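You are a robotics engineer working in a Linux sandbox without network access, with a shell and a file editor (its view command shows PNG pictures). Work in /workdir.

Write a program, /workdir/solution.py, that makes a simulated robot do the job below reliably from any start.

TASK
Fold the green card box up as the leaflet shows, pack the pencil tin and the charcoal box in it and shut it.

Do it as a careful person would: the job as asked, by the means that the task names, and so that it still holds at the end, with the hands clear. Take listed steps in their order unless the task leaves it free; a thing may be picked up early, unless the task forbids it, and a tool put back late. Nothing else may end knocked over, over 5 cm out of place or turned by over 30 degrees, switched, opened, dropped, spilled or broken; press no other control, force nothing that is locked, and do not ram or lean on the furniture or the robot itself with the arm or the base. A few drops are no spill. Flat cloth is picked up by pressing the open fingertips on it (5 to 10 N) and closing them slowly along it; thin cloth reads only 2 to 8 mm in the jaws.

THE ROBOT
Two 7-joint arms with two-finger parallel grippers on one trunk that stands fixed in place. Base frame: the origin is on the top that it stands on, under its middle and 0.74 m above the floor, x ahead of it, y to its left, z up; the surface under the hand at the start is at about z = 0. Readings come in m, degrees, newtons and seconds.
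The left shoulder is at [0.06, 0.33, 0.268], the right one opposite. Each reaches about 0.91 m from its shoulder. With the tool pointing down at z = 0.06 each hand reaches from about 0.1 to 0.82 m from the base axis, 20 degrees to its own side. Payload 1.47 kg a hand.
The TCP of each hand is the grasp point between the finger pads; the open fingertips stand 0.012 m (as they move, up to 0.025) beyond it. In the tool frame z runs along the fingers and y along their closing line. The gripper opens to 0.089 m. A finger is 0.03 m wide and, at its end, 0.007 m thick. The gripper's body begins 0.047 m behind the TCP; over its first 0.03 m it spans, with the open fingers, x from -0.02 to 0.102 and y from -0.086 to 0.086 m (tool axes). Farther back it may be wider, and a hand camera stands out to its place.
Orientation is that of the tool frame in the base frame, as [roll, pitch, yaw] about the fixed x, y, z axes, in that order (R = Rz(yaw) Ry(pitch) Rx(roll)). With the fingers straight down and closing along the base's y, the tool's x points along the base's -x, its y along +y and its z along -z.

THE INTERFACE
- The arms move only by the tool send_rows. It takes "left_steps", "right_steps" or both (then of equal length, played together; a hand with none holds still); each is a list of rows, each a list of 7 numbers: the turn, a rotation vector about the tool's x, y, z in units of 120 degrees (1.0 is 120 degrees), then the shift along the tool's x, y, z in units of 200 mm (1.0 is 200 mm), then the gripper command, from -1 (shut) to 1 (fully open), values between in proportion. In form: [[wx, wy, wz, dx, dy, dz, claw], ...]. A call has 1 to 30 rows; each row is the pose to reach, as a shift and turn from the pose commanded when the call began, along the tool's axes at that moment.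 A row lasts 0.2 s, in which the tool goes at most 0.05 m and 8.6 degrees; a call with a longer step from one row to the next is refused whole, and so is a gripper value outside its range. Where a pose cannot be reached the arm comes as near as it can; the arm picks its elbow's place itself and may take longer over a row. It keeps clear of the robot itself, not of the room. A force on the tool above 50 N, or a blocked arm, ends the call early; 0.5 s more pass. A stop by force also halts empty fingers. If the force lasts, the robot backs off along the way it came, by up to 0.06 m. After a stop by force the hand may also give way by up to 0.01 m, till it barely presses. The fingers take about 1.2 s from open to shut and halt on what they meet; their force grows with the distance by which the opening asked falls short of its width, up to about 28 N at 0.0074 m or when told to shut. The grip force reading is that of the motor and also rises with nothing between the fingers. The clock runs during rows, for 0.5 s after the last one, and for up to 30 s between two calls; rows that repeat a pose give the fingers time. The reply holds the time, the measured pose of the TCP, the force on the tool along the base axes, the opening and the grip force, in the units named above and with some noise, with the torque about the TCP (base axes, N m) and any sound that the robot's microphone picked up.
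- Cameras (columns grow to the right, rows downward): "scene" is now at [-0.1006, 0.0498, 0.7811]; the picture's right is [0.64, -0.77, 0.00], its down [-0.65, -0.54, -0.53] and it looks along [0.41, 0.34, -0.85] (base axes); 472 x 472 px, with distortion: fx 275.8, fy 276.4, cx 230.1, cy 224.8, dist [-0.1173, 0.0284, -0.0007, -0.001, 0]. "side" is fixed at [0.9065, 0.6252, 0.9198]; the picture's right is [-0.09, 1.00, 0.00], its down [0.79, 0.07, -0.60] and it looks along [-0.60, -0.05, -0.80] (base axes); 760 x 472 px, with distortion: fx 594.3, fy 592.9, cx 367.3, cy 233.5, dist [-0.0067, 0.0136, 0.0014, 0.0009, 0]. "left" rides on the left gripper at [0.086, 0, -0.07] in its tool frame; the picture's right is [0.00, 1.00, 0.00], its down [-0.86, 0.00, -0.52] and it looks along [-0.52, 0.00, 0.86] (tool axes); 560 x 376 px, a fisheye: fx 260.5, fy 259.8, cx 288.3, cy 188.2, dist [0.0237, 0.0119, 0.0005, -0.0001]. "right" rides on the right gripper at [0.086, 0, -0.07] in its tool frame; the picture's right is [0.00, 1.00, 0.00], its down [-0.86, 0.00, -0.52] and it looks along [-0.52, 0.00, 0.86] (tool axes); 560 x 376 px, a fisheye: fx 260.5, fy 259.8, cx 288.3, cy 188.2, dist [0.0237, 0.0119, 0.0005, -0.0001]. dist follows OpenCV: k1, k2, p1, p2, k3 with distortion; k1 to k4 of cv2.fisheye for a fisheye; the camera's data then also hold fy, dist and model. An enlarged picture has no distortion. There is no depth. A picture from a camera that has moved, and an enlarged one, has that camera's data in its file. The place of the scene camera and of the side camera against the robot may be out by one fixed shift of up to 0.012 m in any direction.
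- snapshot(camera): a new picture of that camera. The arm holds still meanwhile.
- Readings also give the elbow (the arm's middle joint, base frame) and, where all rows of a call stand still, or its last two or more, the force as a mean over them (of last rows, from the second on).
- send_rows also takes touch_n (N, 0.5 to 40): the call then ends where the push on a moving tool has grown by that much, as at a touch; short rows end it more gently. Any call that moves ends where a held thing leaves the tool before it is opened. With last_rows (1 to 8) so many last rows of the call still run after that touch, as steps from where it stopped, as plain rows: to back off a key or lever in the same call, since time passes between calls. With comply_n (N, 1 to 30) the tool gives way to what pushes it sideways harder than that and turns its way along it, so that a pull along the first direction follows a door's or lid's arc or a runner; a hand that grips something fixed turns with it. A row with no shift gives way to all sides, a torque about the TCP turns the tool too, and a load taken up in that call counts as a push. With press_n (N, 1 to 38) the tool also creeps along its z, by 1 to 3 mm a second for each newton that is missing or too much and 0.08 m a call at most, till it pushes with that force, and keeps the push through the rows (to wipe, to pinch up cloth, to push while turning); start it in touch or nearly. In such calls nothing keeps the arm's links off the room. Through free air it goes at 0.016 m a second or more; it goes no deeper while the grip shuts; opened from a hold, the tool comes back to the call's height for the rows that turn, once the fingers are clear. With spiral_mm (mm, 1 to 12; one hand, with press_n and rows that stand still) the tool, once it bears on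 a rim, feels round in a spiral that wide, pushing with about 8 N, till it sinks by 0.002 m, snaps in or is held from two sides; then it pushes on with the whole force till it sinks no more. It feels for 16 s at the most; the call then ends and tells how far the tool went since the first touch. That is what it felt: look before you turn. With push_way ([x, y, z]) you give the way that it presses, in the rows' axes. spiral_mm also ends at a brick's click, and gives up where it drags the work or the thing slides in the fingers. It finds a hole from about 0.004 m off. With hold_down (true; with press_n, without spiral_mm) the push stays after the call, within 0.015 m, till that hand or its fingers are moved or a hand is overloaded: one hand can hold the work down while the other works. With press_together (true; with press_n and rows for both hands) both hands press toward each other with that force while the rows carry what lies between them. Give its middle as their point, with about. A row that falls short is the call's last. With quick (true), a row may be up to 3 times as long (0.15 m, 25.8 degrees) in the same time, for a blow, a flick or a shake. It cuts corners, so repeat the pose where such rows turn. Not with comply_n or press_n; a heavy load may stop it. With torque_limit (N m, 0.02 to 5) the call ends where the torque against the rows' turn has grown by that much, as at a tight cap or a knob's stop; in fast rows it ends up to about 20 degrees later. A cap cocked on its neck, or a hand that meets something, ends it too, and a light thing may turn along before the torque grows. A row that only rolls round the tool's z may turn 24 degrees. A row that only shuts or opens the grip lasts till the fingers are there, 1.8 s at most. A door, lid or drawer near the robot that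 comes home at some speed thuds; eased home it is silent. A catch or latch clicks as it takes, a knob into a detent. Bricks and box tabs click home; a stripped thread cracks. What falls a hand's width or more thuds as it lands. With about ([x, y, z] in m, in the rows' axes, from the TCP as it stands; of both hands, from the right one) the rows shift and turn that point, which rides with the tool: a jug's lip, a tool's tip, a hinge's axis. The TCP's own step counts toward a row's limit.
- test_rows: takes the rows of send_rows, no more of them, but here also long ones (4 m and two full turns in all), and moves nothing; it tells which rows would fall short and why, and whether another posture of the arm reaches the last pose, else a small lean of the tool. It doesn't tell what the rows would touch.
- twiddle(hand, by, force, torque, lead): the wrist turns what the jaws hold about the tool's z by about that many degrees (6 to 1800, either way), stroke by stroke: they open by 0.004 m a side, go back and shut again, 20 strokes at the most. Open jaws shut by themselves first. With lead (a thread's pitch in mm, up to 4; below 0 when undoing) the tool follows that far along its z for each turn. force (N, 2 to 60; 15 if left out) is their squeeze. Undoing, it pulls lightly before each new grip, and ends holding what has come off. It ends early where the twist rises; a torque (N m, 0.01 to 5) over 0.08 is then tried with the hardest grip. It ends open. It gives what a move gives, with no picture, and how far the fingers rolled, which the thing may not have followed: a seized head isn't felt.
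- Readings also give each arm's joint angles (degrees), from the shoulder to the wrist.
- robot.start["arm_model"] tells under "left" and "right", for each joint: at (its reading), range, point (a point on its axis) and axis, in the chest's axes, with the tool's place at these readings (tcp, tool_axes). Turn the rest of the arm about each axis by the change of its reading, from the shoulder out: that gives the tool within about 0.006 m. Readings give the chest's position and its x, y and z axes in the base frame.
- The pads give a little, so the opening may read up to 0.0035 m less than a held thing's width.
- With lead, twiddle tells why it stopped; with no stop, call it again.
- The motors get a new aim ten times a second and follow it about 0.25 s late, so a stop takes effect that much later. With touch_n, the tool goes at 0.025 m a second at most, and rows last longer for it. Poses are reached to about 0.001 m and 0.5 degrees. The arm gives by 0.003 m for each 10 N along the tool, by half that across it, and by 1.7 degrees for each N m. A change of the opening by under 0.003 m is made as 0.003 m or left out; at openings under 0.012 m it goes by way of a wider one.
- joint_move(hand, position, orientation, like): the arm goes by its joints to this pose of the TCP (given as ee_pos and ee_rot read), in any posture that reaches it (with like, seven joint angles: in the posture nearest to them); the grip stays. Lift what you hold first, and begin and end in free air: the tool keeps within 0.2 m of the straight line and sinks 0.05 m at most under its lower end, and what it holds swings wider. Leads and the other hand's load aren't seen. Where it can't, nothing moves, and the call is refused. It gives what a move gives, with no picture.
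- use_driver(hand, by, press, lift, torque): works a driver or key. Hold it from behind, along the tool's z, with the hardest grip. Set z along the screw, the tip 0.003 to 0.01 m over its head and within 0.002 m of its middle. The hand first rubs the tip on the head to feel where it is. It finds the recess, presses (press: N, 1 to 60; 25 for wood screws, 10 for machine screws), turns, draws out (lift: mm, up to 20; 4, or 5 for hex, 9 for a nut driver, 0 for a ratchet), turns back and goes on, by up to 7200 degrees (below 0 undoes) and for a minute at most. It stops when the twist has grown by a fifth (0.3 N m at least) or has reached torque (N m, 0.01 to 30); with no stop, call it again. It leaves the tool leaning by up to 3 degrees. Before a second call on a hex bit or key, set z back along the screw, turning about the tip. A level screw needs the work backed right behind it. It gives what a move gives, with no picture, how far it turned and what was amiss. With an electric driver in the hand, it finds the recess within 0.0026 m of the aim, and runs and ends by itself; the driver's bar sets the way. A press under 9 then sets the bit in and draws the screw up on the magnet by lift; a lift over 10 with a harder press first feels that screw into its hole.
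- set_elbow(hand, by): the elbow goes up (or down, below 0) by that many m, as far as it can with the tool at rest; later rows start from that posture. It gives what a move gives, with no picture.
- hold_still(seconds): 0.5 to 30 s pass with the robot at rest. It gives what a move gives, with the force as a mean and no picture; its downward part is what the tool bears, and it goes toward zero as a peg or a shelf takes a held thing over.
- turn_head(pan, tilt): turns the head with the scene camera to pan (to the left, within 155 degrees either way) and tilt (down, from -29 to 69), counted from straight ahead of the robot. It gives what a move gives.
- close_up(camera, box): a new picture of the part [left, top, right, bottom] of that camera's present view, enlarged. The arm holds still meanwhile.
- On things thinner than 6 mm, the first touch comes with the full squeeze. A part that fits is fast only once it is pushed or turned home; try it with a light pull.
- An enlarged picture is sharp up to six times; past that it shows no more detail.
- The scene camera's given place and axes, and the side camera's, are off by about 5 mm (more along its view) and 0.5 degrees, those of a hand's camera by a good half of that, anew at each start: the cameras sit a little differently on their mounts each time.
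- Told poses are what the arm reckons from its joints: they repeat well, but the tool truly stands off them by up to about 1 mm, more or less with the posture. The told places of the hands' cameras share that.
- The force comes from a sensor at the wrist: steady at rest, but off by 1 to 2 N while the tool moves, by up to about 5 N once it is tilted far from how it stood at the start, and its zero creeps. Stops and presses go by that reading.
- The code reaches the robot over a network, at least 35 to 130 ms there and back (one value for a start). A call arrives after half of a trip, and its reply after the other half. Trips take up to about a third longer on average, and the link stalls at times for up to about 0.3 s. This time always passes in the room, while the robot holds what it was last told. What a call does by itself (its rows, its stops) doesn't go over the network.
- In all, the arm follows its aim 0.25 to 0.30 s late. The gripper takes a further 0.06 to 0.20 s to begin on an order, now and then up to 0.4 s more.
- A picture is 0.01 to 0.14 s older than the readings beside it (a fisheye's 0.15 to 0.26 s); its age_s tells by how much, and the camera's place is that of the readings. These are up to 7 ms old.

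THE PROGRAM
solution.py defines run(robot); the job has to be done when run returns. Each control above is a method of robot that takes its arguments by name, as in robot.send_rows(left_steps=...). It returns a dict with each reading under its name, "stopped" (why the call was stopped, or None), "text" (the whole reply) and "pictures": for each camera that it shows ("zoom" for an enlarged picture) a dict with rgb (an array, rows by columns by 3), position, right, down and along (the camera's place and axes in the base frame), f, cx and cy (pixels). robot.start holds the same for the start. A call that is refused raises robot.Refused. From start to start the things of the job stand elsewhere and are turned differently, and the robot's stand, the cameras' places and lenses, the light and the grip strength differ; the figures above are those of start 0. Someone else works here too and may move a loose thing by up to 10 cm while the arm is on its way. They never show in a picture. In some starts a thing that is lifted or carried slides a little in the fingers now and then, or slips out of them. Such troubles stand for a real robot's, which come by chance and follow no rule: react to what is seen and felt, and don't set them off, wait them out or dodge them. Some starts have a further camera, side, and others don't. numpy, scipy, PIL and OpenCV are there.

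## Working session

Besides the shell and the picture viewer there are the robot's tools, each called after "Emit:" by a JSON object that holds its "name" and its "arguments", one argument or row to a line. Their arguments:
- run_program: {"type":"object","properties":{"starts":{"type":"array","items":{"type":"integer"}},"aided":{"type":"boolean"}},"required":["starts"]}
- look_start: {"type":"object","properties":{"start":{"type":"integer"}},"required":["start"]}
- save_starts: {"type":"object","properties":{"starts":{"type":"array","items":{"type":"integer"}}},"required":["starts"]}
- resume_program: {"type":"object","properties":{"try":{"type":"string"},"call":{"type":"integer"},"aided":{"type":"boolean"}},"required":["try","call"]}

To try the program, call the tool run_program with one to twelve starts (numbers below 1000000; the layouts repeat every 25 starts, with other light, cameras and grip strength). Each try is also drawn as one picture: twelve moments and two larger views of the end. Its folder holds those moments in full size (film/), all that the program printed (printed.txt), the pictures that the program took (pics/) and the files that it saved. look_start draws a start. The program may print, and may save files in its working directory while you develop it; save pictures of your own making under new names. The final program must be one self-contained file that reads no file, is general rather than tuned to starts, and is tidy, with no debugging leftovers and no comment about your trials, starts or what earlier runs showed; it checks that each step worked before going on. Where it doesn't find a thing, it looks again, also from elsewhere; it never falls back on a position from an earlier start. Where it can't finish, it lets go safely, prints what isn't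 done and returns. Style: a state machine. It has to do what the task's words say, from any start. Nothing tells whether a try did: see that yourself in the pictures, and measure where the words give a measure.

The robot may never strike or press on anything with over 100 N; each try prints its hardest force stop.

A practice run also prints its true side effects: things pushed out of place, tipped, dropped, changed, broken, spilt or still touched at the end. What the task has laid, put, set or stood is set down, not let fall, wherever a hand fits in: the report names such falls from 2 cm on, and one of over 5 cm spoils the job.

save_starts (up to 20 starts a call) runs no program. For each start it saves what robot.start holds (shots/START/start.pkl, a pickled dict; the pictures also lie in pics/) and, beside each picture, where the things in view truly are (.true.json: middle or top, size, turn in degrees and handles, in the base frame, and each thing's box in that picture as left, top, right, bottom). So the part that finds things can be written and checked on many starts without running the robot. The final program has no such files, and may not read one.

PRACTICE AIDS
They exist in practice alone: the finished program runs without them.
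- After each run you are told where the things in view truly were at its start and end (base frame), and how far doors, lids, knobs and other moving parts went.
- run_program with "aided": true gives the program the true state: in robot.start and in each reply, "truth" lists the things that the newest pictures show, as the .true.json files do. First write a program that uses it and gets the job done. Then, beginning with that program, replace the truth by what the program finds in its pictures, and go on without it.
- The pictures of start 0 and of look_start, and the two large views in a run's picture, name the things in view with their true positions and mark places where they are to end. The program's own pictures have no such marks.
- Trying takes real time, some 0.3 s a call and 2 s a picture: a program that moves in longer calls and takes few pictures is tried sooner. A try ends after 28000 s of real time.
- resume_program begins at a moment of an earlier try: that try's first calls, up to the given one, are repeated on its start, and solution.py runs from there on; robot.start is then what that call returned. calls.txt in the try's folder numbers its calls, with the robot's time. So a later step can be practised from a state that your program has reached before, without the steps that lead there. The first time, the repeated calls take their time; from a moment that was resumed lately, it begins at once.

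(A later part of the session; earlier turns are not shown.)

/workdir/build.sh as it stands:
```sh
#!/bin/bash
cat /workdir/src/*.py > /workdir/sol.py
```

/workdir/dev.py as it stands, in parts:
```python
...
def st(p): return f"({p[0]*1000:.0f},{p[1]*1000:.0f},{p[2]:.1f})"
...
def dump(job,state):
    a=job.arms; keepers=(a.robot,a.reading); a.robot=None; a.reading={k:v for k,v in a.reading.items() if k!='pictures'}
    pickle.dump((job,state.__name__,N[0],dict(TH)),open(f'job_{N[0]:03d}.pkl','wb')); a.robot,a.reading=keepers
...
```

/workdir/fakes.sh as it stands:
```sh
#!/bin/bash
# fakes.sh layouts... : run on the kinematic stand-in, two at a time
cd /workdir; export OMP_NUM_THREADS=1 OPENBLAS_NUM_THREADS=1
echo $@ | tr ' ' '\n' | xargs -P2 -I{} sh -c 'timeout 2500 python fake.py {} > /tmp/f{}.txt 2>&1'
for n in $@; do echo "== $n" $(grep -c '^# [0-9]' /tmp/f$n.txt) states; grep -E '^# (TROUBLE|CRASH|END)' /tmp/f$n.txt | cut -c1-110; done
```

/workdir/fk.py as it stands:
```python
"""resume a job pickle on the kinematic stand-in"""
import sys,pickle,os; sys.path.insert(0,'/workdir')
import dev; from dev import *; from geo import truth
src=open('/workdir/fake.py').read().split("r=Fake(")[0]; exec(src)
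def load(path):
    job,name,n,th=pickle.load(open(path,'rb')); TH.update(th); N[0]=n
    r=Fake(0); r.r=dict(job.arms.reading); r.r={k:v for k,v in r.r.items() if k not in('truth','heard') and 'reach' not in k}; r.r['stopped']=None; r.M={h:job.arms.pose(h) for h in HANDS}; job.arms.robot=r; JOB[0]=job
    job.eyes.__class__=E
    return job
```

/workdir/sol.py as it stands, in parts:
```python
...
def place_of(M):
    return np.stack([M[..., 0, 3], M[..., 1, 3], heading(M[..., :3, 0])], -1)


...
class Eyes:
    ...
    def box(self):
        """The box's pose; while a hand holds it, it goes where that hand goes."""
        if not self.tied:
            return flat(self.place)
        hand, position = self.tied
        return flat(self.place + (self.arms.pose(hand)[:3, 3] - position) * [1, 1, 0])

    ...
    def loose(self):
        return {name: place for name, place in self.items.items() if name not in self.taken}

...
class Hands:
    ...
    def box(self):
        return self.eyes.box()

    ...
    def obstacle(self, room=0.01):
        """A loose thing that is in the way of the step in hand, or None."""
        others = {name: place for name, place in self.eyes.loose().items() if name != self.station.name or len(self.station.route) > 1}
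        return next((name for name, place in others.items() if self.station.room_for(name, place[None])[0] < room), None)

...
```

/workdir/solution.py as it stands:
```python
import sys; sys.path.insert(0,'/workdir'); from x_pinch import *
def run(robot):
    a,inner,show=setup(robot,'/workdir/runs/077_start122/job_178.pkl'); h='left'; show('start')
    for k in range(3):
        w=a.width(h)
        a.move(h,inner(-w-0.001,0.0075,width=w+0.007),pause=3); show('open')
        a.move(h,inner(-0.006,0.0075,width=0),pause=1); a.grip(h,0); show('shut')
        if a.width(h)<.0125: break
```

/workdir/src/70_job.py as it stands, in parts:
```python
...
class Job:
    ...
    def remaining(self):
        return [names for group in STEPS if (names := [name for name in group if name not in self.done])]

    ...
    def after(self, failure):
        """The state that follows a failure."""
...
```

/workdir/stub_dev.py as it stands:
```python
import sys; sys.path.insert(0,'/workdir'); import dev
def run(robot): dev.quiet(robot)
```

```bash
cd /workdir && sleep 420; cat /tmp/fakes_all.txt; ls -t /tmp/f[0-9]*.txt | head -5
```

```text
/tmp/f12.txt
/tmp/f11.txt
/tmp/f5.txt
/tmp/f10.txt
/tmp/f9.txt
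```

```bash
cd /workdir && export OMP_NUM_THREADS=1 OPENBLAS_NUM_THREADS=1 && ./build.sh && cat > t_res.py <<'EOF'
"""t_res.py job.pkl [until] : go on from a pickle on the kinematic stand-in"""
from fk import *
job=load(os.path.abspath(sys.argv[1])); os.makedirs('/tmp/wk',exist_ok=True); os.chdir('/tmp/wk')
pickle.dump(0,open('x','wb'))
state=job.choose
while state:
    S=job.hands.station; name=state.__name__
    if S and name in('crease','pack','shift_box','clear'): print('#',name,job.hands.obstacle() or '',S.name,S.hands[1],round(S.room*1000),st(place_of(job.eyes.box())),'->',st(S.place),{k:st(v) for k,v in job.eyes.loose().items()})
    if len(sys.argv)>2 and sys.argv[2] in job.done: break
    try: state=state()
    except Failed as f: print('# TROUBLE',name,f); state=job.after(f)
print('# END',job.remaining())
EOF
timeout 500 python t_res.py runs/077_start143/job_572.pkl 2>&1 | grep -E '^#|Error|line' | cut -c1-200; grep -E '^# (TROUBLE|END|CRASH)' /tmp/f{5,2,6,7,8,9,10,11,12}.txt | cut -c1-120; grep '^#' /tmp/f5.txt | cut -c1-150
```

```text
# pack  pencil tin left 24 (540,490,138.4) -> (540,490,138.4) {'pencil tin': '(640,417,52.5)', 'charcoal box': '(98,88,129.6)'}
# pack  pencil tin left 24 (480,570,138.4) -> (480,570,138.4) {'pencil tin': '(640,417,52.5)', 'charcoal box': '(98,88,129.6)'}
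# pack  charcoal box left 24 (480,570,138.4) -> (480,570,138.4) {'charcoal box': '(98,88,129.6)'}
# shift_box  lid right 24 (480,570,138.4) -> (400,470,138.4) {}
# crease  lid right 24 (400,470,138.4) -> (400,470,138.4) {}
# END []
/tmp/f2.txt:# END missing [] t=620 calls=435 wall=60 cpu=58
/tmp/f6.txt:# END missing [] t=655 calls=463 wall=80 cpu=79
/tmp/f7.txt:# END missing [] t=703 calls=481 wall=54 cpu=53
/tmp/f8.txt:# END missing [] t=665 calls=462 wall=77 cpu=75
/tmp/f9.txt:# END missing [] t=683 calls=480 wall=109 cpu=107
/tmp/f10.txt:# END missing [] t=568 calls=401 wall=36 cpu=36
/tmp/f11.txt:# END missing [] t=638 calls=435 wall=55 cpu=54
# 2 t=2 clear charcoal box [left side] v1 by right room=24 at (16,558,-176.8) -> (356,-82,-169.3)
# 27 t=42 shift_box  [right side] v0 by right room=24 at (16,558,-176.8) -> (296,-62,-124.3)
# 39 t=60 shift_box  [right side] v0 by right room=24 at (16,498,-176.8) -> (296,-62,-124.3)
# 49 t=78 shift_box  [right side] v0 by right room=24 at (-4,496,-169.3) -> (296,-64,-124.3)
# 60 t=98 shift_box  [right side] v0 by right room=24 at (-4,436,-169.3) -> (296,-64,-124.3)
# 73 t=117 shift_box  [right side] v0 by right room=24 at (-4,400,-169.3) -> (296,-60,-124.3)
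# 85 t=129 shift_box  [right side] v0 by right room=24 at (8,364,-169.3) -> (288,-56,-124.3)
# 95 t=144 shift_box  [left side] v0 by right room=11 at (28,304,-169.3) -> (168,31,-169.3)
# 104 t=157 shift_box  [left side] v1 by left room=17 at (28,262,-169.3) -> (221,-35,-169.3)
# 113 t=173 shift_box  [left side] v0 by right room=11 at (28,192,-169.3) -> (168,29,-169.3)
# 122 t=190 shift_box  [left side] v0 by right room=11 at (78,132,-169.3) -> (168,29,-169.3)
# 131 t=206 shift_box  [left side] v1 by right room=24 at (118,72,-169.3) -> (265,-91,-169.3)
# 154 t=233 shift_box  [left side] v1 by right room=24 at (148,12,-169.3) -> (268,-98,-169.3)
# 165 t=249 shift_box  [left side] v1 by right room=24 at (198,-48,-169.3) -> (358,-88,-169.3)
# 176 t=265 crease  [left side] v1 by right room=20 at (258,-88,-169.3)
# OK left side 88 true 0
# 204 t=303 crease  [right side] v1 by right room=18 at (258,-88,-169.3)
# AUDIT 212 land:1643 right side right lim -1 [118. -20.   9.]
# AUDIT 213 land:1647 right side right lim -4 [118. -20.  -2.]
# AUDIT 214 fold:1689 right side right lim -2 [108. -20.  -2.]
```

```bash
cd /workdir && export OMP_NUM_THREADS=1 OPENBLAS_NUM_THREADS=1 && tail -3 /tmp/f5.txt | cut -c1-200; ls /tmp/fk/5 | head -30 | tr '\n' ' '; time timeout 550 python d_map.py /tmp/fk/5/job_000.pkl "left side" "right side" "left front ear" "front wall" "left wing" "flap" "back wall" "lid" "pencil tin"
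```

```text
  213 t=312 send land<fold:1647 r tip=[118.1 -20.   -1.6] F=[0. 0. 0.] w=60.0 O=[ 0  0 26] 
# AUDIT 214 fold:1689 right side right lim -2 [108. -20.  -2.]
  214 t=315 send fold<crease:1689 r tip=[ 87.7 -20.   24.6] F=[ 5.  -0.  -0.4] w=60.0 O=[ 0  0 26] 
job_002.pkl job_027.pkl job_039.pkl job_049.pkl job_060.pkl job_073.pkl job_085.pkl job_095.pkl job_104.pkl job_113.pkl job_122.pkl job_131.pkl job_154.pkl job_165.pkl job_176.pkl job_204.pkl job_222.pkl job_225.pkl job_246.pkl job_249.pkl Traceback (most recent call last):
  File "/workdir/d_map.py", line 3, in <module>
    job=load(sys.argv[1]); room,e=job.arms.room,job.eyes; room.caution=0
  File "/workdir/fk.py", line 6, in load
    job,name,n,th=pickle.load(open(path,'rb')); TH.update(th); N[0]=n
                              ~~~~^^^^^^^^^^^
FileNotFoundError: [Errno 2] No such file or directory: '/tmp/fk/5/job_000.pkl'

real	0m1.047s
user	0m0.509s
sys	0m0.048s
```

```bash
cd /workdir && export OMP_NUM_THREADS=1 OPENBLAS_NUM_THREADS=1 && time timeout 570 python d_map.py /tmp/fk/5/job_002.pkl "left side" "left front ear" "front wall" "left wing" "back wall" "lid"; ls /tmp/fk/5 | tail -3
```

```text
job_246.pkl
job_249.pkl
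job_254.pkl
real	1m5.383s
user	0m39.545s
sys	0m5.028s
```

View /tmp/a.png

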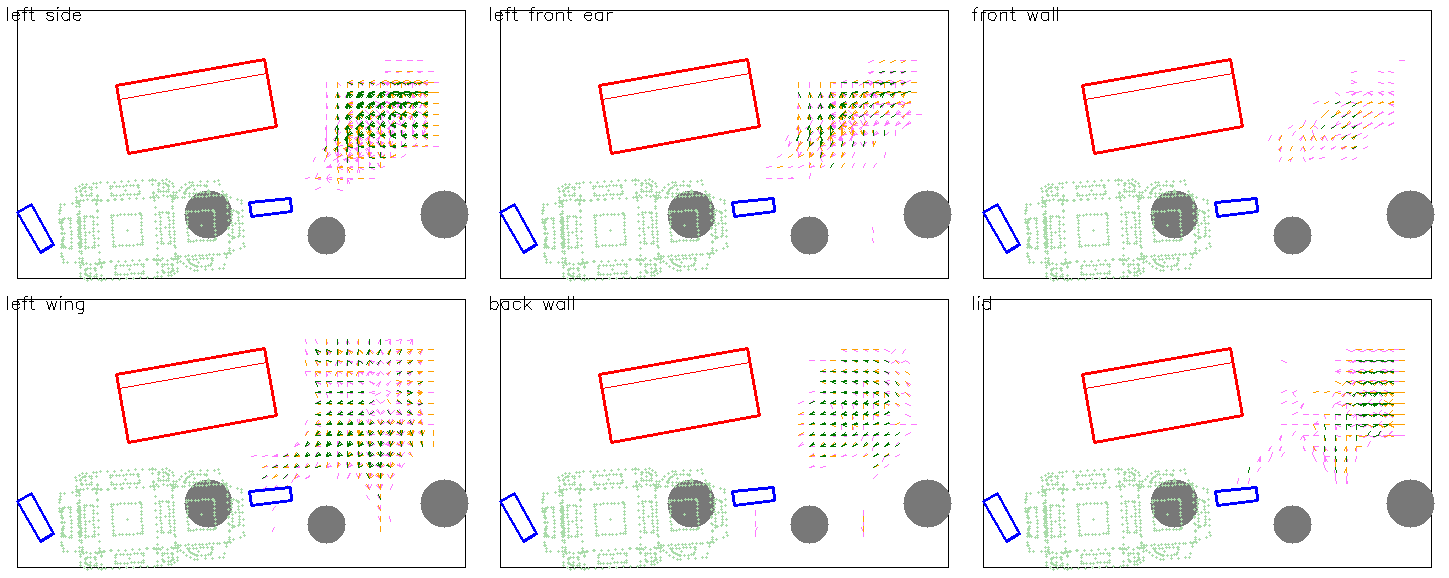

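```bash
cd /workdir && export OMP_NUM_THREADS=1 OPENBLAS_NUM_THREADS=1 && sleep 300; grep -E '^# (TROUBLE|END|CRASH)' /tmp/f{5,12,14,15,16,17,19,20,22}.txt | cut -c1-120; ls -l --time-style=+%H:%M /tmp/f{5,12,14,15,16,17,19,20,22}.txt | awk '{print $6,$7}' | tr '\n' ' '; grep -h AUDIT /tmp/f{2,6,7,8,9,10,11,12,14,15,16}.txt | cut -c1-100 | head -20
```

```text
/tmp/f5.txt:# TROUBLE at 250 in shift_box: the left arm finds no clear way
/tmp/f5.txt:# TROUBLE at 254 in shift_box: the left arm finds no clear way
/tmp/f5.txt:# TROUBLE at 258 in shift_box: the left arm finds no clear way
/tmp/f5.txt:# END missing [] t=855 calls=608 wall=808 cpu=760
/tmp/f12.txt:# END missing [] t=709 calls=482 wall=108 cpu=90
/tmp/f14.txt:# END missing [] t=779 calls=545 wall=201 cpu=185
/tmp/f15.txt:# END missing [] t=681 calls=468 wall=63 cpu=62
/tmp/f16.txt:# END missing [] t=658 calls=463 wall=61 cpu=60
/tmp/f19.txt:# END missing [] t=642 calls=441 wall=49 cpu=48
/tmp/f22.txt:# TROUBLE at 326 in pack: the fingers don't hold the charcoal box
/tmp/f22.txt:# TROUBLE at 334 in pack: the fingers don't hold the charcoal box
/tmp/f22.txt:# TROUBLE at 342 in pack: the fingers don't hold the charcoal box
/tmp/f22.txt:# TROUBLE at 350 in pack: the fingers don't hold the charcoal box
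/tmp/f22.txt:# END missing ['charcoal box', 'lid'] t=492 calls=352 wall=26 cpu=26
07:08 /tmp/f12.txt 07:12 /tmp/f14.txt 07:13 /tmp/f15.txt 07:13 /tmp/f16.txt 07:14 /tmp/f17.txt 07:14 /tmp/f19.txt 07:14 /tmp/f20.txt 06:38 /tmp/f22.txt 07:12 /tmp/f5.txt 
```

```bash
cd /workdir && export OMP_NUM_THREADS=1 OPENBLAS_NUM_THREADS=1 && sleep 100; grep -E '^# (TROUBLE|END|CRASH)' /tmp/f{17,20,22}.txt | cut -c1-120; grep -h AUDIT /tmp/f{5,17,19,20,22}.txt | cut -c1-100 | head; (nohup ./fakes.sh 4 > /tmp/fakes_4.txt 2>&1 &); cp stub_dev.py solution.py
```

```text
/tmp/f17.txt:# END missing [] t=789 calls=553 wall=158 cpu=155
/tmp/f20.txt:# END missing [] t=635 calls=439 wall=88 cpu=87
/tmp/f22.txt:# END missing [] t=539 calls=373 wall=23 cpu=23
# AUDIT 212 land:1643 right side right lim -1 [118. -20.   9.]
# AUDIT 213 land:1647 right side right lim -4 [118. -20.  -2.]
# AUDIT 214 fold:1689 right side right lim -2 [108. -20.  -2.]
# AUDIT 215 fold:1692 right side right lim -3 [114. -20.  -1.]
# AUDIT 216 fold:1689 right side right lim -1 [108. -20.  -2.]
# AUDIT 382 front_wall:1777 front wall left lim -19 [  0. -61.  43.]
# AUDIT 383 front_wall:1778 front wall left lim -174 [  0. -67.  17.]
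# AUDIT 384 front_wall:1779 front wall left lim -175 [  0. -73.  12.]
# AUDIT 385 front_wall:1781 front wall left lim -175 [  0. -75.   7.]
# AUDIT 386 grip:819 front wall left lim -175 [  0. -75.   7.]
```

Emit:
{"name": "run_program", "arguments": {
  "starts": [130,156,163,168,145,147,149,146,127,125],
  "aided": true
}}

```text
start 130: the program ran to its end; ended at 1985 s after 906 calls; force stops 0; side effects: none; picture: runs/082_start130/film.png
truly, at the start (base frame, m): green card box middle [0.016, 0.558, 0.002], turned -177.0 degrees; pencil tin middle [0.021, 0.814, 0.009], turned 29.0 degrees; green card box inside top [0.016, 0.556, 0.003], turned -177.0 degrees; charcoal box middle [0.08, 0.156, 0.009], turned -84.0 degrees; green card box inner wall middle [0.007, 0.719, 0.002], turned to 0.0 degrees (shut 90.0, open 0.0); green card box wall top middle [0.009, 0.691, 0.002], turned to -0.0 degrees (shut 90.0, open 0.0); green card box left front ear middle [0.121, 0.671, 0.002], turned to -0.0 degrees (shut 90.0, open 0.0); green card box front wall middle [0.01, 0.664, 0.002], turned to -0.0 degrees (shut 90.0, open 0.0); green card box left side middle [0.127, 0.564, 0.002], turned to 0.0 degrees (shut 90.0, open 0.0); green card box leaflet middle [0.363, 0.364, 0.133], turned -80.0 degrees; green card box right front ear middle [-0.101, 0.659, 0.002], turned to -0.0 degrees (shut 90.0, open 0.0); green card box right side middle [-0.095, 0.551, 0.002], turned to 0.0 degrees (shut 90.0, open 0.0); green card box left back ear middle [0.133, 0.458, 0.002], turned to 0.0 degrees (shut 90.0, open 0.0); green card box back wall middle [0.022, 0.451, 0.002], turned to -0.0 degrees (shut 90.0, open 0.0)
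truly, at the end (base frame, m): green card box middle [0.329, -0.186, 0.002], turned 25.0 degrees; pencil tin middle [0.021, 0.814, 0.009], turned 29.0 degrees; green card box inside top [0.329, -0.184, 0.003], turned 25.0 degrees; charcoal box middle [0.339, 0.722, 0.009], turned -86.0 degrees; green card box inner wall middle [0.383, -0.304, 0.04], turned to 22.6 degrees (shut 90.0, open 0.0); green card box right back ear middle [0.351, -0.09, 0.027], turned to 90.3 degrees (shut 90.0, open 0.0); green card box wall top middle [0.384, -0.305, 0.012], turned to 64.3 degrees (shut 90.0, open 0.0); green card box left back ear middle [0.243, -0.14, 0.027], turned to 92.4 degrees (shut 90.0, open 0.0); green card box back wall middle [0.285, -0.089, 0.002], turned to 0.3 degrees (shut 90.0, open 0.0); green card box front wall middle [0.373, -0.282, 0.005], turned to 8.7 degrees (shut 90.0, open 0.0); green card box right side middle [0.409, -0.149, 0.026], turned to 87.7 degrees (shut 90.0, open 0.0); green card box right front ear middle [0.415, -0.232, 0.027], turned to 91.5 degrees (shut 90.0, open 0.0); green card box left front ear middle [0.309, -0.28, 0.027], turned to 92.3 degrees (shut 90.0, open 0.0); green card box left side middle [0.25, -0.222, 0.026], turned to 88.7 degrees (shut 90.0, open 0.0); green card box lid middle [0.243, 0.003, 0.002], turned to -0.4 degrees (shut 90.0, open 0.0); green card box right lid wing middle [0.333, 0.048, 0.002], turned to 0.4 degrees (shut 90.0, open 0.0)
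truly, parts that move: green card box inner wall turns from 90 (shut) to 0 (open) degrees: 0 at the start, 0 to 42.1 on the way, 22.6 at the end; green card box wall top turns from 90 (shut) to 0 (open) degrees: -0 at the start, -0.2 to 120.3 on the way, 64.3 at the end; green card box left front ear turns from 90 (shut) to 0 (open) degrees: -0 at the start, -45.9 to 159.1 on the way, 92.3 at the end; green card box front wall turns from 90 (shut) to 0 (open) degrees: -0 at the start, -0.1 to 23.2 on the way, 8.7 at the end; green card box left side turns from 90 (shut) to 0 (open) degrees: 0 at the start, 0 to 151.2 on the way, 88.7 at the end; green card box right front ear turns from 90 (shut) to 0 (open) degrees: -0 at the start, -29 to 157 on the way, 91.5 at the end; green card box right side turns from 90 (shut) to 0 (open) degrees: 0 at the start, 0 to 147 on the way, 87.7 at the end; green card box left back ear turns from 90 (shut) to 0 (open) degrees: 0 at the start, -45.8 to 159.2 on the way, 92.4 at the end
# TROUBLE at 838 in crease: the front wall doesn't come up
# TROUBLE at 870 in crease: the front wall doesn't come up
# TROUBLE at 902 in crease: the front wall doesn't come up
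# END missing ['front wall', 'right wing', 'left wing', 'flap', 'back wall', 'pencil tin', 'charcoal box', 'lid'] t=1985

start 156: the program ran to its end; ended at 1235 s after 716 calls; force stops 0; side effects: none; picture: runs/082_start156/film.png
truly, at the start (base frame, m): green card box middle [0.297, 0.447, 0.002], turned 127.0 degrees; pencil tin middle [0.553, 0.568, 0.009], turned -126.0 degrees; green card box inside top [0.295, 0.446, 0.003], turned 127.0 degrees; charcoal box middle [0.081, 0.094, 0.009], turned -56.0 degrees; green card box leaflet middle [0.447, 0.12, 0.133], turned -143.0 degrees; green card box right side middle [0.23, 0.535, 0.002], turned to 0.0 degrees (shut 90.0, open 0.0); green card box right back ear middle [0.145, 0.471, 0.002], turned to 0.0 degrees (shut 90.0, open 0.0); green card box right front ear middle [0.315, 0.6, 0.002], turned to -0.0 degrees (shut 90.0, open 0.0); green card box right lid wing middle [0.068, 0.4, 0.002], turned to 0.0 degrees (shut 90.0, open 0.0); green card box back wall middle [0.212, 0.383, 0.002], turned to -0.0 degrees (shut 90.0, open 0.0); green card box front wall middle [0.381, 0.511, 0.002], turned to -0.0 degrees (shut 90.0, open 0.0)
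truly, at the end (base frame, m): green card box middle [0.386, 0.489, 0.002], turned 160.0 degrees; pencil tin middle [0.395, 0.511, 0.012], turned -20.0 degrees; green card box inside top [0.385, 0.487, 0.003], turned 160.0 degrees; charcoal box middle [0.372, 0.45, 0.012], turned -20.0 degrees; green card box wall top middle [0.413, 0.562, 0.051], turned to 83.7 degrees (shut 90.0, open 0.0); green card box lid middle [0.383, 0.482, 0.047], turned to 94.4 degrees (shut 90.0, open 0.0); green card box front wall middle [0.414, 0.565, 0.026], turned to 89.4 degrees (shut 90.0, open 0.0); green card box inner wall middle [0.411, 0.559, 0.027], turned to 95.4 degrees (shut 90.0, open 0.0); green card box lid flap middle [0.41, 0.555, 0.024], turned to 85.4 degrees (shut 90.0, open 0.0); green card box right front ear middle [0.359, 0.582, 0.026], turned to 89.6 degrees (shut 90.0, open 0.0); green card box left front ear middle [0.467, 0.542, 0.026], turned to 89.6 degrees (shut 90.0, open 0.0); green card box back wall middle [0.357, 0.411, 0.026], turned to 87.9 degrees (shut 90.0, open 0.0); green card box right back ear middle [0.304, 0.437, 0.026], turned to 92.3 degrees (shut 90.0, open 0.0); green card box left back ear middle [0.414, 0.395, 0.026], turned to 91.1 degrees (shut 90.0, open 0.0); green card box right lid wing middle [0.307, 0.513, 0.028], turned to 90.1 degrees (shut 90.0, open 0.0); green card box left lid wing middle [0.46, 0.456, 0.028], turned to 92.8 degrees (shut 90.0, open 0.0)
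truly, parts that move: green card box right side turns from 90 (shut) to 0 (open) degrees: 0 at the start, 0 to 146.5 on the way, 88.9 at the end; green card box right back ear turns from 90 (shut) to 0 (open) degrees: 0 at the start, -27.9 to 160.9 on the way, 92.3 at the end; green card box right front ear turns from 90 (shut) to 0 (open) degrees: -0 at the start, -27.9 to 160.8 on the way, 89.6 at the end; green card box right lid wing turns from 90 (shut) to 0 (open) degrees: 0 at the start, 0 to 152.3 on the way, 90.1 at the end; green card box back wall turns from 90 (shut) to 0 (open) degrees: -0 at the start, -0.2 to 90.6 on the way, 87.9 at the end; green card box front wall turns from 90 (shut) to 0 (open) degrees: -0 at the start, -0.1 to 90.6 on the way, 89.4 at the end; green card box wall top turns from 90 (shut) to 0 (open) degrees: -0 at the start, -0 to 97.8 on the way, 83.7 at the end; green card box inner wall turns from 90 (shut) to 0 (open) degrees: 0 at the start, 0 to 108.4 on the way, 95.4 at the end
# TROUBLE at 644 in pack: the charcoal box has been moved
# END missing [] t=1235 calls=716 wall=1662 cpu=205 leaflet (28,26,-2.0)

start 163: the program ran to its end; ended at 1340 s after 628 calls; force stops 0; side effects: none; picture: runs/082_start163/film.png
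truly, at the start (base frame, m): green card box middle [0.289, 0.44, 0.002], turned 147.0 degrees; pencil tin middle [0.483, 0.658, 0.009], turned -178.0 degrees; green card box inside top [0.288, 0.439, 0.003], turned 147.0 degrees; charcoal box middle [0.049, 0.122, 0.009], turned -61.0 degrees; green card box leaflet middle [0.382, 0.127, 0.133], turned -140.0 degrees; green card box right front ear middle [0.254, 0.591, 0.002], turned to -0.0 degrees (shut 90.0, open 0.0); green card box left lid wing middle [0.261, 0.209, 0.002], turned to 0.0 degrees (shut 90.0, open 0.0); green card box right side middle [0.196, 0.5, 0.002], turned to 0.0 degrees (shut 90.0, open 0.0); green card box left back ear middle [0.326, 0.292, 0.002], turned to 0.0 degrees (shut 90.0, open 0.0); green card box right back ear middle [0.139, 0.411, 0.002], turned to 0.0 degrees (shut 90.0, open 0.0)
truly, at the end (base frame, m): green card box middle [0.243, 0.437, 0.002], turned 16.0 degrees; pencil tin middle [0.247, 0.415, 0.012], turned -165.0 degrees; green card box inside top [0.242, 0.439, 0.003], turned 16.0 degrees; charcoal box middle [0.232, 0.477, 0.012], turned -165.0 degrees; green card box wall top middle [0.264, 0.361, 0.051], turned to 83.2 degrees (shut 90.0, open 0.0); green card box lid middle [0.241, 0.442, 0.047], turned to 92.6 degrees (shut 90.0, open 0.0); green card box front wall middle [0.265, 0.358, 0.026], turned to 89.4 degrees (shut 90.0, open 0.0); green card box inner wall middle [0.263, 0.365, 0.027], turned to 95.9 degrees (shut 90.0, open 0.0); green card box lid flap middle [0.262, 0.368, 0.024], turned to 87.5 degrees (shut 90.0, open 0.0); green card box right front ear middle [0.319, 0.377, 0.026], turned to 89.6 degrees (shut 90.0, open 0.0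); green card box left front ear middle [0.208, 0.346, 0.026], turned to 89.6 degrees (shut 90.0, open 0.0); green card box back wall middle [0.221, 0.516, 0.026], turned to 89.8 degrees (shut 90.0, open 0.0); green card box right back ear middle [0.279, 0.528, 0.026], turned to 89.6 degrees (shut 90.0, open 0.0); green card box left back ear middle [0.165, 0.496, 0.026], turned to 90.3 degrees (shut 90.0, open 0.0); green card box right lid wing middle [0.32, 0.461, 0.028], turned to 91.9 degrees (shut 90.0, open 0.0); green card box left lid wing middle [0.164, 0.418, 0.028], turned to 92.3 degrees (shut 90.0, open 0.0)
truly, parts that move: green card box right front ear turns from 90 (shut) to 0 (open) degrees: -0 at the start, -27.9 to 158.3 on the way, 89.6 at the end; green card box left lid wing turns from 90 (shut) to 0 (open) degrees: 0 at the start, 0 to 155.6 on the way, 92.3 at the end; green card box right side turns from 90 (shut) to 0 (open) degrees: 0 at the start, 0 to 146.6 on the way, 88.9 at the end; green card box left back ear turns from 90 (shut) to 0 (open) degrees: 0 at the start, -36.6 to 156.6 on the way, 90.3 at the end; green card box right back ear turns from 90 (shut) to 0 (open) degrees: 0 at the start, -27.9 to 153.2 on the way, 89.6 at the end; green card box front wall turns from 90 (shut) to 0 (open) degrees: -0 at the start, -0.1 to 90.6 on the way, 89.4 at the end; green card box wall top turns from 90 (shut) to 0 (open) degrees: -0 at the start, -0 to 98 on the way, 83.2 at the end; green card box inner wall turns from 90 (shut) to 0 (open) degrees: 0 at the start, 0 to 105.4 on the way, 95.9 at the end
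# END missing [] t=1340 calls=628 wall=1894 cpu=338 leaflet (0,0,0.0)

start 168: the program ran to its end; ended at 430 s after 285 calls; force stops 0; side effects: none; picture: runs/082_start168/film.png
truly, at the start (base frame, m): green card box middle [0.289, 0.377, 0.002], turned 104.0 degrees; pencil tin middle [0.525, 0.588, 0.009], turned -128.0 degrees; green card box inside top [0.288, 0.376, 0.003], turned 104.0 degrees; charcoal box middle [0.1, 0.093, 0.009], turned -55.0 degrees; green card box leaflet middle [0.55, 0.147, 0.133], turned -151.0 degrees; green card box right front ear middle [0.367, 0.51, 0.002], turned to -0.0 degrees (shut 90.0, open 0.0); green card box right side middle [0.263, 0.485, 0.002], turned to 0.0 degrees (shut 90.0, open 0.0); green card box front wall middle [0.393, 0.402, 0.002], turned to -0.0 degrees (shut 90.0, open 0.0); green card box wall top middle [0.42, 0.408, 0.002], turned to -0.0 degrees (shut 90.0, open 0.0); green card box inner wall middle [0.446, 0.415, 0.002], turned to 0.0 degrees (shut 90.0, open 0.0); green card box left side middle [0.316, 0.269, 0.002], turned to 0.0 degrees (shut 90.0, open 0.0); green card box left front ear middle [0.42, 0.294, 0.002], turned to -0.0 degrees (shut 90.0, open 0.0); green card box left back ear middle [0.213, 0.244, 0.002], turned to 0.0 degrees (shut 90.0, open 0.0); green card box right back ear middle [0.16, 0.459, 0.002], turned to 0.0 degrees (shut 90.0, open 0.0); green card box back wall middle [0.186, 0.352, 0.002], turned to -0.0 degrees (shut 90.0, open 0.0); green card box left lid wing middle [0.109, 0.229, 0.002], turned to 0.0 degrees (shut 90.0, open 0.0)
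truly, at the end (base frame, m): green card box middle [0.401, 0.482, 0.002], turned 140.0 degrees; pencil tin middle [0.341, 0.661, 0.008], turned -128.0 degrees; green card box inside top [0.4, 0.481, 0.003], turned 140.0 degrees; charcoal box middle [0.1, 0.093, 0.009], turned -55.0 degrees; green card box right front ear middle [0.394, 0.625, 0.026], turned to -19.9 degrees (shut 90.0, open 0.0); green card box right back ear middle [0.306, 0.461, 0.026], turned to 91.6 degrees (shut 90.0, open 0.0); green card box left back ear middle [0.398, 0.385, 0.027], turned to 92.4 degrees (shut 90.0, open 0.0); green card box back wall middle [0.333, 0.401, 0.002], turned to 0.0 degrees (shut 90.0, open 0.0); green card box right side middle [0.334, 0.538, 0.026], turned to 89.1 degrees (shut 90.0, open 0.0); green card box left side middle [0.468, 0.426, 0.026], turned to 87.4 degrees (shut 90.0, open 0.0); green card box front wall middle [0.469, 0.564, 0.002], turned to 0.0 degrees (shut 90.0, open 0.0); green card box wall top middle [0.487, 0.585, 0.002], turned to -0.0 degrees (shut 90.0, open 0.0); green card box inner wall middle [0.504, 0.606, 0.002], turned to -0.0 degrees (shut 90.0, open 0.0); green card box lid middle [0.268, 0.323, 0.002], turned to -0.0 degrees (shut 90.0, open 0.0); green card box right lid wing middle [0.189, 0.385, 0.002], turned to 0.1 degrees (shut 90.0, open 0.0); green card box left lid wing middle [0.344, 0.256, 0.002], turned to 0.1 degrees (shut 90.0, open 0.0)
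truly, parts that move: green card box right front ear turns from 90 (shut) to 0 (open) degrees: -0 at the start, -43.1 to -0 on the way, -19.9 at the end; green card box right side turns from 90 (shut) to 0 (open) degrees: 0 at the start, 0 to 150.4 on the way, 89.1 at the end; green card box front wall turns from 90 (shut) to 0 (open) degrees: -0 at the start, -0 to 0.7 on the way, 0 at the end; green card box wall top turns from 90 (shut) to 0 (open) degrees: -0 at the start, -0 to -0 on the way, -0 at the end; green card box inner wall turns from 90 (shut) to 0 (open) degrees: 0 at the start, 0 to 0 on the way, -0 at the end; green card box left side turns from 90 (shut) to 0 (open) degrees: 0 at the start, 0 to 146.7 on the way, 87.4 at the end; green card box left front ear turns from 90 (shut) to 0 (open) degrees: -0 at the start, -27.9 to 0.1 on the way, -12.8 at the end; green card box left back ear turns from 90 (shut) to 0 (open) degrees: 0 at the start, -27.9 to 159.1 on the way, 92.4 at the end
# TROUBLE at 243 in crease: the fingers came down on something
# TROUBLE at 262 in crease: the fingers came down on something
# TROUBLE at 281 in crease: the fingers came down on something
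# END missing ['right front ear', 'left front ear', 'front wall', 'right wing', 'left wing', 'flap', 'back wall', 'penci

start 145: the program ran to its end; ended at 967 s after 570 calls; force stops 0; side effects: none; picture: runs/082_start145/film.png
truly, at the start (base frame, m): green card box middle [0.344, 0.386, 0.002], turned 105.0 degrees; pencil tin middle [0.614, 0.641, 0.009], turned 149.0 degrees; green card box inside top [0.342, 0.385, 0.003], turned 105.0 degrees; charcoal box middle [0.151, 0.165, 0.009], turned 166.0 degrees; green card box right front ear middle [0.418, 0.521, 0.002], turned to -0.0 degrees (shut 90.0, open 0.0); green card box right side middle [0.315, 0.493, 0.002], turned to 0.0 degrees (shut 90.0, open 0.0); green card box front wall middle [0.446, 0.414, 0.002], turned to -0.0 degrees (shut 90.0, open 0.0); green card box wall top middle [0.473, 0.421, 0.002], turned to -0.0 degrees (shut 90.0, open 0.0); green card box inner wall middle [0.5, 0.428, 0.002], turned to 0.0 degrees (shut 90.0, open 0.0); green card box right back ear middle [0.213, 0.465, 0.002], turned to 0.0 degrees (shut 90.0, open 0.0); green card box back wall middle [0.241, 0.358, 0.002], turned to -0.0 degrees (shut 90.0, open 0.0); green card box left front ear middle [0.477, 0.307, 0.002], turned to -0.0 degrees (shut 90.0, open 0.0); green card box left side middle [0.373, 0.279, 0.002], turned to 0.0 degrees (shut 90.0, open 0.0); green card box left back ear middle [0.271, 0.251, 0.002], turned to 0.0 degrees (shut 90.0, open 0.0); green card box right lid wing middle [0.114, 0.428, 0.002], turned to 0.0 degrees (shut 90.0, open 0.0); green card box leaflet middle [0.665, 0.273, 0.133], turned -144.0 degrees
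truly, at the end (base frame, m): green card box middle [0.472, 0.441, 0.002], turned 139.0 degrees; pencil tin middle [0.489, 0.454, 0.012], turned 139.0 degrees; green card box inside top [0.471, 0.439, 0.003], turned 139.0 degrees; charcoal box middle [0.446, 0.408, 0.012], turned 138.0 degrees; green card box wall top middle [0.524, 0.499, 0.051], turned to 82.0 degrees (shut 90.0, open 0.0); green card box lid middle [0.467, 0.435, 0.047], turned to 94.7 degrees (shut 90.0, open 0.0); green card box front wall middle [0.526, 0.502, 0.026], turned to 89.5 degrees (shut 90.0, open 0.0); green card box inner wall middle [0.521, 0.497, 0.027], turned to 97.0 degrees (shut 90.0, open 0.0); green card box lid flap middle [0.518, 0.493, 0.024], turned to 85.0 degrees (shut 90.0, open 0.0); green card box left front ear middle [0.567, 0.461, 0.026], turned to 89.6 degrees (shut 90.0, open 0.0); green card box right front ear middle [0.481, 0.537, 0.026], turned to 89.6 degrees (shut 90.0, open 0.0); green card box back wall middle [0.417, 0.379, 0.026], turned to 87.7 degrees (shut 90.0, open 0.0); green card box left back ear middle [0.465, 0.343, 0.026], turned to 90.2 degrees (shut 90.0, open 0.0); green card box right back ear middle [0.376, 0.421, 0.026], turned to 90.9 degrees (shut 90.0, open 0.0); green card box left lid wing middle [0.53, 0.383, 0.028], turned to 92.3 degrees (shut 90.0, open 0.0); green card box right lid wing middle [0.408, 0.491, 0.028], turned to 92.1 degrees (shut 90.0, open 0.0)
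truly, parts that move: green card box right front ear turns from 90 (shut) to 0 (open) degrees: -0 at the start, -48.9 to 157.5 on the way, 89.6 at the end; green card box right side turns from 90 (shut) to 0 (open) degrees: 0 at the start, 0 to 152 on the way, 90.1 at the end; green card box front wall turns from 90 (shut) to 0 (open) degrees: -0 at the start, -0.1 to 90.6 on the way, 89.5 at the end; green card box wall top turns from 90 (shut) to 0 (open) degrees: -0 at the start, -0 to 97.9 on the way, 82 at the end; green card box inner wall turns from 90 (shut) to 0 (open) degrees: 0 at the start, 0 to 110.1 on the way, 97 at the end; green card box right back ear turns from 90 (shut) to 0 (open) degrees: 0 at the start, -48.9 to 157.8 on the way, 90.9 at the end; green card box back wall turns from 90 (shut) to 0 (open) degrees: -0 at the start, -2 to 90.6 on the way, 87.7 at the end; green card box left front ear turns from 90 (shut) to 0 (open) degrees: -0 at the start, -28 to 157.6 on the way, 89.6 at the end
# END missing [] t=967 calls=570 wall=1325 cpu=99 leaflet (0,0,0.0)

start 147: the program ran to its end; ended at 877 s after 503 calls; force stops 0; side effects: none; picture: runs/082_start147/film.png
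truly, at the start (base frame, m): green card box middle [0.412, 0.491, 0.002], turned 136.0 degrees; pencil tin middle [0.615, 0.704, 0.009], turned 160.0 degrees; green card box inside top [0.411, 0.49, 0.003], turned 136.0 degrees; charcoal box middle [0.159, 0.185, 0.009], turned 87.0 degrees; green card box back wall middle [0.339, 0.415, 0.002], turned to -0.0 degrees (shut 90.0, open 0.0); green card box left back ear middle [0.419, 0.338, 0.002], turned to 0.0 degrees (shut 90.0, open 0.0); green card box lid middle [0.269, 0.342, 0.002], turned to 0.0 degrees (shut 90.0, open 0.0); green card box right back ear middle [0.259, 0.492, 0.002], turned to 0.0 degrees (shut 90.0, open 0.0); green card box left side middle [0.493, 0.414, 0.002], turned to 0.0 degrees (shut 90.0, open 0.0); green card box left lid wing middle [0.339, 0.27, 0.002], turned to 0.0 degrees (shut 90.0, open 0.0); green card box right side middle [0.332, 0.568, 0.002], turned to 0.0 degrees (shut 90.0, open 0.0); green card box right lid wing middle [0.194, 0.409, 0.002], turned to 0.0 degrees (shut 90.0, open 0.0); green card box front wall middle [0.486, 0.568, 0.002], turned to -0.0 degrees (shut 90.0, open 0.0); green card box lid flap middle [0.202, 0.272, 0.002], turned to 0.0 degrees (shut 90.0, open 0.0); green card box leaflet middle [0.654, 0.32, 0.133], turned -132.0 degrees; green card box left front ear middle [0.567, 0.492, 0.002], turned to -0.0 degrees (shut 90.0, open 0.0)
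truly, at the end (base frame, m): green card box middle [0.484, 0.458, 0.002], turned 139.0 degrees; pencil tin middle [0.501, 0.474, 0.012], turned 139.0 degrees; green card box inside top [0.482, 0.457, 0.003], turned 139.0 degrees; charcoal box middle [0.457, 0.426, 0.012], turned 138.0 degrees; green card box wall top middle [0.535, 0.517, 0.051], turned to 82.0 degrees (shut 90.0, open 0.0); green card box lid middle [0.479, 0.453, 0.047], turned to 94.2 degrees (shut 90.0, open 0.0); green card box front wall middle [0.538, 0.519, 0.026], turned to 89.5 degrees (shut 90.0, open 0.0); green card box inner wall middle [0.533, 0.514, 0.027], turned to 97.1 degrees (shut 90.0, open 0.0); green card box lid flap middle [0.53, 0.511, 0.024], turned to 85.6 degrees (shut 90.0, open 0.0); green card box left front ear middle [0.578, 0.479, 0.026], turned to 89.6 degrees (shut 90.0, open 0.0); green card box right front ear middle [0.492, 0.555, 0.026], turned to 89.6 degrees (shut 90.0, open 0.0); green card box back wall middle [0.429, 0.396, 0.026], turned to 88.0 degrees (shut 90.0, open 0.0); green card box left back ear middle [0.477, 0.361, 0.026], turned to 91.4 degrees (shut 90.0, open 0.0); green card box right back ear middle [0.388, 0.438, 0.026], turned to 90.2 degrees (shut 90.0, open 0.0); green card box left lid wing middle [0.541, 0.401, 0.029], turned to 93.8 degrees (shut 90.0, open 0.0); green card box right lid wing middle [0.419, 0.509, 0.028], turned to 91.1 degrees (shut 90.0, open 0.0)
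truly, parts that move: green card box back wall turns from 90 (shut) to 0 (open) degrees: -0 at the start, -1.9 to 90.7 on the way, 88 at the end; green card box left back ear turns from 90 (shut) to 0 (open) degrees: 0 at the start, -26.7 to 157.9 on the way, 91.4 at the end; green card box lid turns from 90 (shut) to 0 (open) degrees: 0 at the start, -0.8 to 94.2 on the way, 94.2 at the end; green card box right back ear turns from 90 (shut) to 0 (open) degrees: 0 at the start, -28.3 to 156.5 on the way, 90.2 at the end; green card box left side turns from 90 (shut) to 0 (open) degrees: 0 at the start, 0 to 145.8 on the way, 89.7 at the end; green card box left lid wing turns from 90 (shut) to 0 (open) degrees: 0 at the start, 0 to 158.1 on the way, 93.8 at the end; green card box right side turns from 90 (shut) to 0 (open) degrees: 0 at the start, 0 to 146.9 on the way, 88.9 at the end; green card box right lid wing turns from 90 (shut) to 0 (open) degrees: 0 at the start, 0 to 153.4 on the way, 91.1 at the end
# END missing [] t=877 calls=503 wall=1125 cpu=76 leaflet (0,0,0.0)

start 149: the program ran to its end; ended at 100 s after 90 calls; force stops 0; side effects: none; picture: runs/082_start149/film.png
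truly, at the start (base frame, m): green card box middle [0.373, 0.474, 0.002], turned 111.0 degrees; pencil tin middle [0.598, 0.605, 0.009], turned 126.0 degrees; green card box inside top [0.371, 0.473, 0.003], turned 111.0 degrees; charcoal box middle [0.089, 0.09, 0.009], turned 162.0 degrees; green card box leaflet middle [0.433, 0.169, 0.133], turned -142.0 degrees; green card box front wall middle [0.472, 0.512, 0.002], turned to -0.0 degrees (shut 90.0, open 0.0); green card box right side middle [0.333, 0.577, 0.002], turned to 0.0 degrees (shut 90.0, open 0.0); green card box left side middle [0.413, 0.37, 0.002], turned to 0.0 degrees (shut 90.0, open 0.0); green card box back wall middle [0.274, 0.435, 0.002], turned to -0.0 degrees (shut 90.0, open 0.0); green card box wall top middle [0.498, 0.523, 0.002], turned to -0.0 degrees (shut 90.0, open 0.0); green card box right front ear middle [0.433, 0.616, 0.002], turned to -0.0 degrees (shut 90.0, open 0.0); green card box left front ear middle [0.513, 0.409, 0.002], turned to -0.0 degrees (shut 90.0, open 0.0); green card box inner wall middle [0.524, 0.533, 0.002], turned to 0.0 degrees (shut 90.0, open 0.0); green card box right back ear middle [0.234, 0.539, 0.002], turned to 0.0 degrees (shut 90.0, open 0.0); green card box left back ear middle [0.315, 0.332, 0.002], turned to 0.0 degrees (shut 90.0, open 0.0); green card box lid middle [0.18, 0.399, 0.002], turned to 0.0 degrees (shut 90.0, open 0.0)
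truly, at the end (base frame, m): green card box middle [0.373, 0.474, 0.002], turned 111.0 degrees; pencil tin middle [0.598, 0.605, 0.009], turned 126.0 degrees; green card box inside top [0.371, 0.473, 0.003], turned 111.0 degrees; charcoal box middle [0.089, 0.09, 0.009], turned 162.0 degrees; green card box leaflet middle [0.433, 0.169, 0.133], turned -142.0 degrees; green card box front wall middle [0.472, 0.512, 0.002], turned to -0.0 degrees (shut 90.0, open 0.0); green card box right side middle [0.333, 0.577, 0.002], turned to 0.0 degrees (shut 90.0, open 0.0); green card box left side middle [0.413, 0.37, 0.002], turned to 0.0 degrees (shut 90.0, open 0.0); green card box back wall middle [0.274, 0.435, 0.002], turned to -0.0 degrees (shut 90.0, open 0.0); green card box wall top middle [0.498, 0.523, 0.002], turned to -0.0 degrees (shut 90.0, open 0.0); green card box right front ear middle [0.433, 0.616, 0.002], turned to -0.0 degrees (shut 90.0, open 0.0); green card box left front ear middle [0.513, 0.409, 0.002], turned to -0.0 degrees (shut 90.0, open 0.0); green card box inner wall middle [0.524, 0.533, 0.002], turned to 0.0 degrees (shut 90.0, open 0.0); green card box right back ear middle [0.234, 0.539, 0.002], turned to 0.0 degrees (shut 90.0, open 0.0); green card box left back ear middle [0.315, 0.332, 0.002], turned to 0.0 degrees (shut 90.0, open 0.0); green card box lid middle [0.18, 0.399, 0.002], turned to 0.0 degrees (shut 90.0, open 0.0)
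truly, parts that move: green card box front wall turns from 90 (shut) to 0 (open) degrees: -0 at the start, -0 to -0 on the way, -0 at the end; green card box right side turns from 90 (shut) to 0 (open) degrees: 0 at the start, 0 to 0 on the way, 0 at the end; green card box left side turns from 90 (shut) to 0 (open) degrees: 0 at the start, 0 to 0 on the way, 0 at the end; green card box back wall turns from 90 (shut) to 0 (open) degrees: -0 at the start, -0 to -0 on the way, -0 at the end; green card box wall top turns from 90 (shut) to 0 (open) degrees: -0 at the start, -0 to -0 on the way, -0 at the end; green card box right front ear turns from 90 (shut) to 0 (open) degrees: -0 at the start, -0 to -0 on the way, -0 at the end; green card box left front ear turns from 90 (shut) to 0 (open) degrees: -0 at the start, -0 to -0 on the way, -0 at the end; green card box inner wall turns from 90 (shut) to 0 (open) degrees: 0 at the start, 0 to 0 on the way, 0 at the end
# TROUBLE at 58 in survey: the table and the leaflet are not to be seen
# TROUBLE at 73 in survey: the table and the leaflet are not to be seen
# TROUBLE at 88 in survey: the table and the leaflet are not to be seen
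# END missing ['right side', 'left side', 'right back ear', 'left back ear', 'right front ear', 'left front ear', 'front

start 146: the program ran to its end; ended at 1046 s after 545 calls; force stops 0; side effects: none; picture: runs/082_start146/film.png
truly, at the start (base frame, m): green card box middle [0.308, 0.415, 0.002], turned 108.0 degrees; pencil tin middle [0.556, 0.553, 0.009], turned 174.0 degrees; green card box inside top [0.307, 0.415, 0.003], turned 108.0 degrees; charcoal box middle [0.033, 0.152, 0.009], turned 71.0 degrees; green card box leaflet middle [0.565, 0.157, 0.133], turned -132.0 degrees; green card box front wall middle [0.41, 0.448, 0.002], turned to -0.0 degrees (shut 90.0, open 0.0); green card box wall top middle [0.436, 0.456, 0.002], turned to -0.0 degrees (shut 90.0, open 0.0); green card box inner wall middle [0.462, 0.464, 0.002], turned to 0.0 degrees (shut 90.0, open 0.0); green card box right front ear middle [0.377, 0.554, 0.002], turned to -0.0 degrees (shut 90.0, open 0.0); green card box left front ear middle [0.444, 0.342, 0.002], turned to -0.0 degrees (shut 90.0, open 0.0); green card box right side middle [0.275, 0.521, 0.002], turned to 0.0 degrees (shut 90.0, open 0.0); green card box left side middle [0.342, 0.309, 0.002], turned to 0.0 degrees (shut 90.0, open 0.0); green card box back wall middle [0.207, 0.383, 0.002], turned to -0.0 degrees (shut 90.0, open 0.0); green card box right back ear middle [0.174, 0.489, 0.002], turned to 0.0 degrees (shut 90.0, open 0.0); green card box left back ear middle [0.241, 0.278, 0.002], turned to 0.0 degrees (shut 90.0, open 0.0); green card box lid middle [0.111, 0.353, 0.002], turned to 0.0 degrees (shut 90.0, open 0.0)
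truly, at the end (base frame, m): green card box middle [0.483, 0.437, 0.002], turned 144.0 degrees; pencil tin middle [0.499, 0.454, 0.012], turned -37.0 degrees; green card box inside top [0.482, 0.436, 0.003], turned 144.0 degrees; charcoal box middle [0.458, 0.405, 0.012], turned 143.0 degrees; green card box wall top middle [0.53, 0.5, 0.051], turned to 82.3 degrees (shut 90.0, open 0.0); green card box lid middle [0.479, 0.431, 0.047], turned to 94.7 degrees (shut 90.0, open 0.0); green card box front wall middle [0.532, 0.503, 0.026], turned to 89.5 degrees (shut 90.0, open 0.0); green card box inner wall middle [0.528, 0.497, 0.027], turned to 96.8 degrees (shut 90.0, open 0.0); green card box lid flap middle [0.525, 0.493, 0.024], turned to 85.1 degrees (shut 90.0, open 0.0); green card box right front ear middle [0.484, 0.534, 0.026], turned to 89.6 degrees (shut 90.0, open 0.0); green card box left front ear middle [0.576, 0.466, 0.025], turned to 89.6 degrees (shut 90.0, open 0.0); green card box back wall middle [0.434, 0.371, 0.026], turned to 87.7 degrees (shut 90.0, open 0.0); green card box right back ear middle [0.389, 0.409, 0.026], turned to 90.2 degrees (shut 90.0, open 0.0); green card box left back ear middle [0.484, 0.34, 0.025], turned to 91.4 degrees (shut 90.0, open 0.0); green card box right lid wing middle [0.415, 0.482, 0.028], turned to 91.8 degrees (shut 90.0, open 0.0); green card box left lid wing middle [0.546, 0.385, 0.028], turned to 93.8 degrees (shut 90.0, open 0.0)
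truly, parts that move: green card box front wall turns from 90 (shut) to 0 (open) degrees: -0 at the start, -0.1 to 90.6 on the way, 89.5 at the end; green card box wall top turns from 90 (shut) to 0 (open) degrees: -0 at the start, -0 to 97.9 on the way, 82.3 at the end; green card box inner wall turns from 90 (shut) to 0 (open) degrees: 0 at the start, 0 to 109 on the way, 96.8 at the end; green card box right front ear turns from 90 (shut) to 0 (open) degrees: -0 at the start, -27.9 to 159.4 on the way, 89.6 at the end; green card box left front ear turns from 90 (shut) to 0 (open) degrees: -0 at the start, -69.8 to 159 on the way, 89.6 at the end; green card box right side turns from 90 (shut) to 0 (open) degrees: 0 at the start, 0 to 146.5 on the way, 88.9 at the end; green card box left side turns from 90 (shut) to 0 (open) degrees: 0 at the start, 0 to 158.1 on the way, 91.4 at the end; green card box back wall turns from 90 (shut) to 0 (open) degrees: -0 at the start, -1.9 to 90.6 on the way, 87.7 at the end
# TROUBLE at 450 in pack: the charcoal box has been moved
# END missing [] t=1046 calls=545 wall=1533 cpu=203 leaflet (0,0,0.0)

start 127: the program ran to its end; ended at 969 s after 531 calls; force stops 0; side effects: none; picture: runs/082_start127/film.png
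truly, at the start (base frame, m): green card box middle [0.345, 0.404, 0.002], turned 107.0 degrees; pencil tin middle [0.608, 0.625, 0.009], turned -2.0 degrees; green card box inside top [0.343, 0.404, 0.003], turned 107.0 degrees; charcoal box middle [0.135, 0.136, 0.009], turned -134.0 degrees; green card box leaflet middle [0.568, 0.146, 0.133], turned -118.0 degrees; green card box right back ear middle [0.211, 0.479, 0.002], turned to 0.0 degrees (shut 90.0, open 0.0); green card box right side middle [0.312, 0.51, 0.002], turned to 0.0 degrees (shut 90.0, open 0.0); green card box left back ear middle [0.277, 0.267, 0.002], turned to 0.0 degrees (shut 90.0, open 0.0); green card box left side middle [0.378, 0.298, 0.002], turned to 0.0 degrees (shut 90.0, open 0.0); green card box right lid wing middle [0.114, 0.438, 0.002], turned to 0.0 degrees (shut 90.0, open 0.0); green card box right front ear middle [0.414, 0.543, 0.002], turned to -0.0 degrees (shut 90.0, open 0.0); green card box left lid wing middle [0.175, 0.245, 0.002], turned to 0.0 degrees (shut 90.0, open 0.0)
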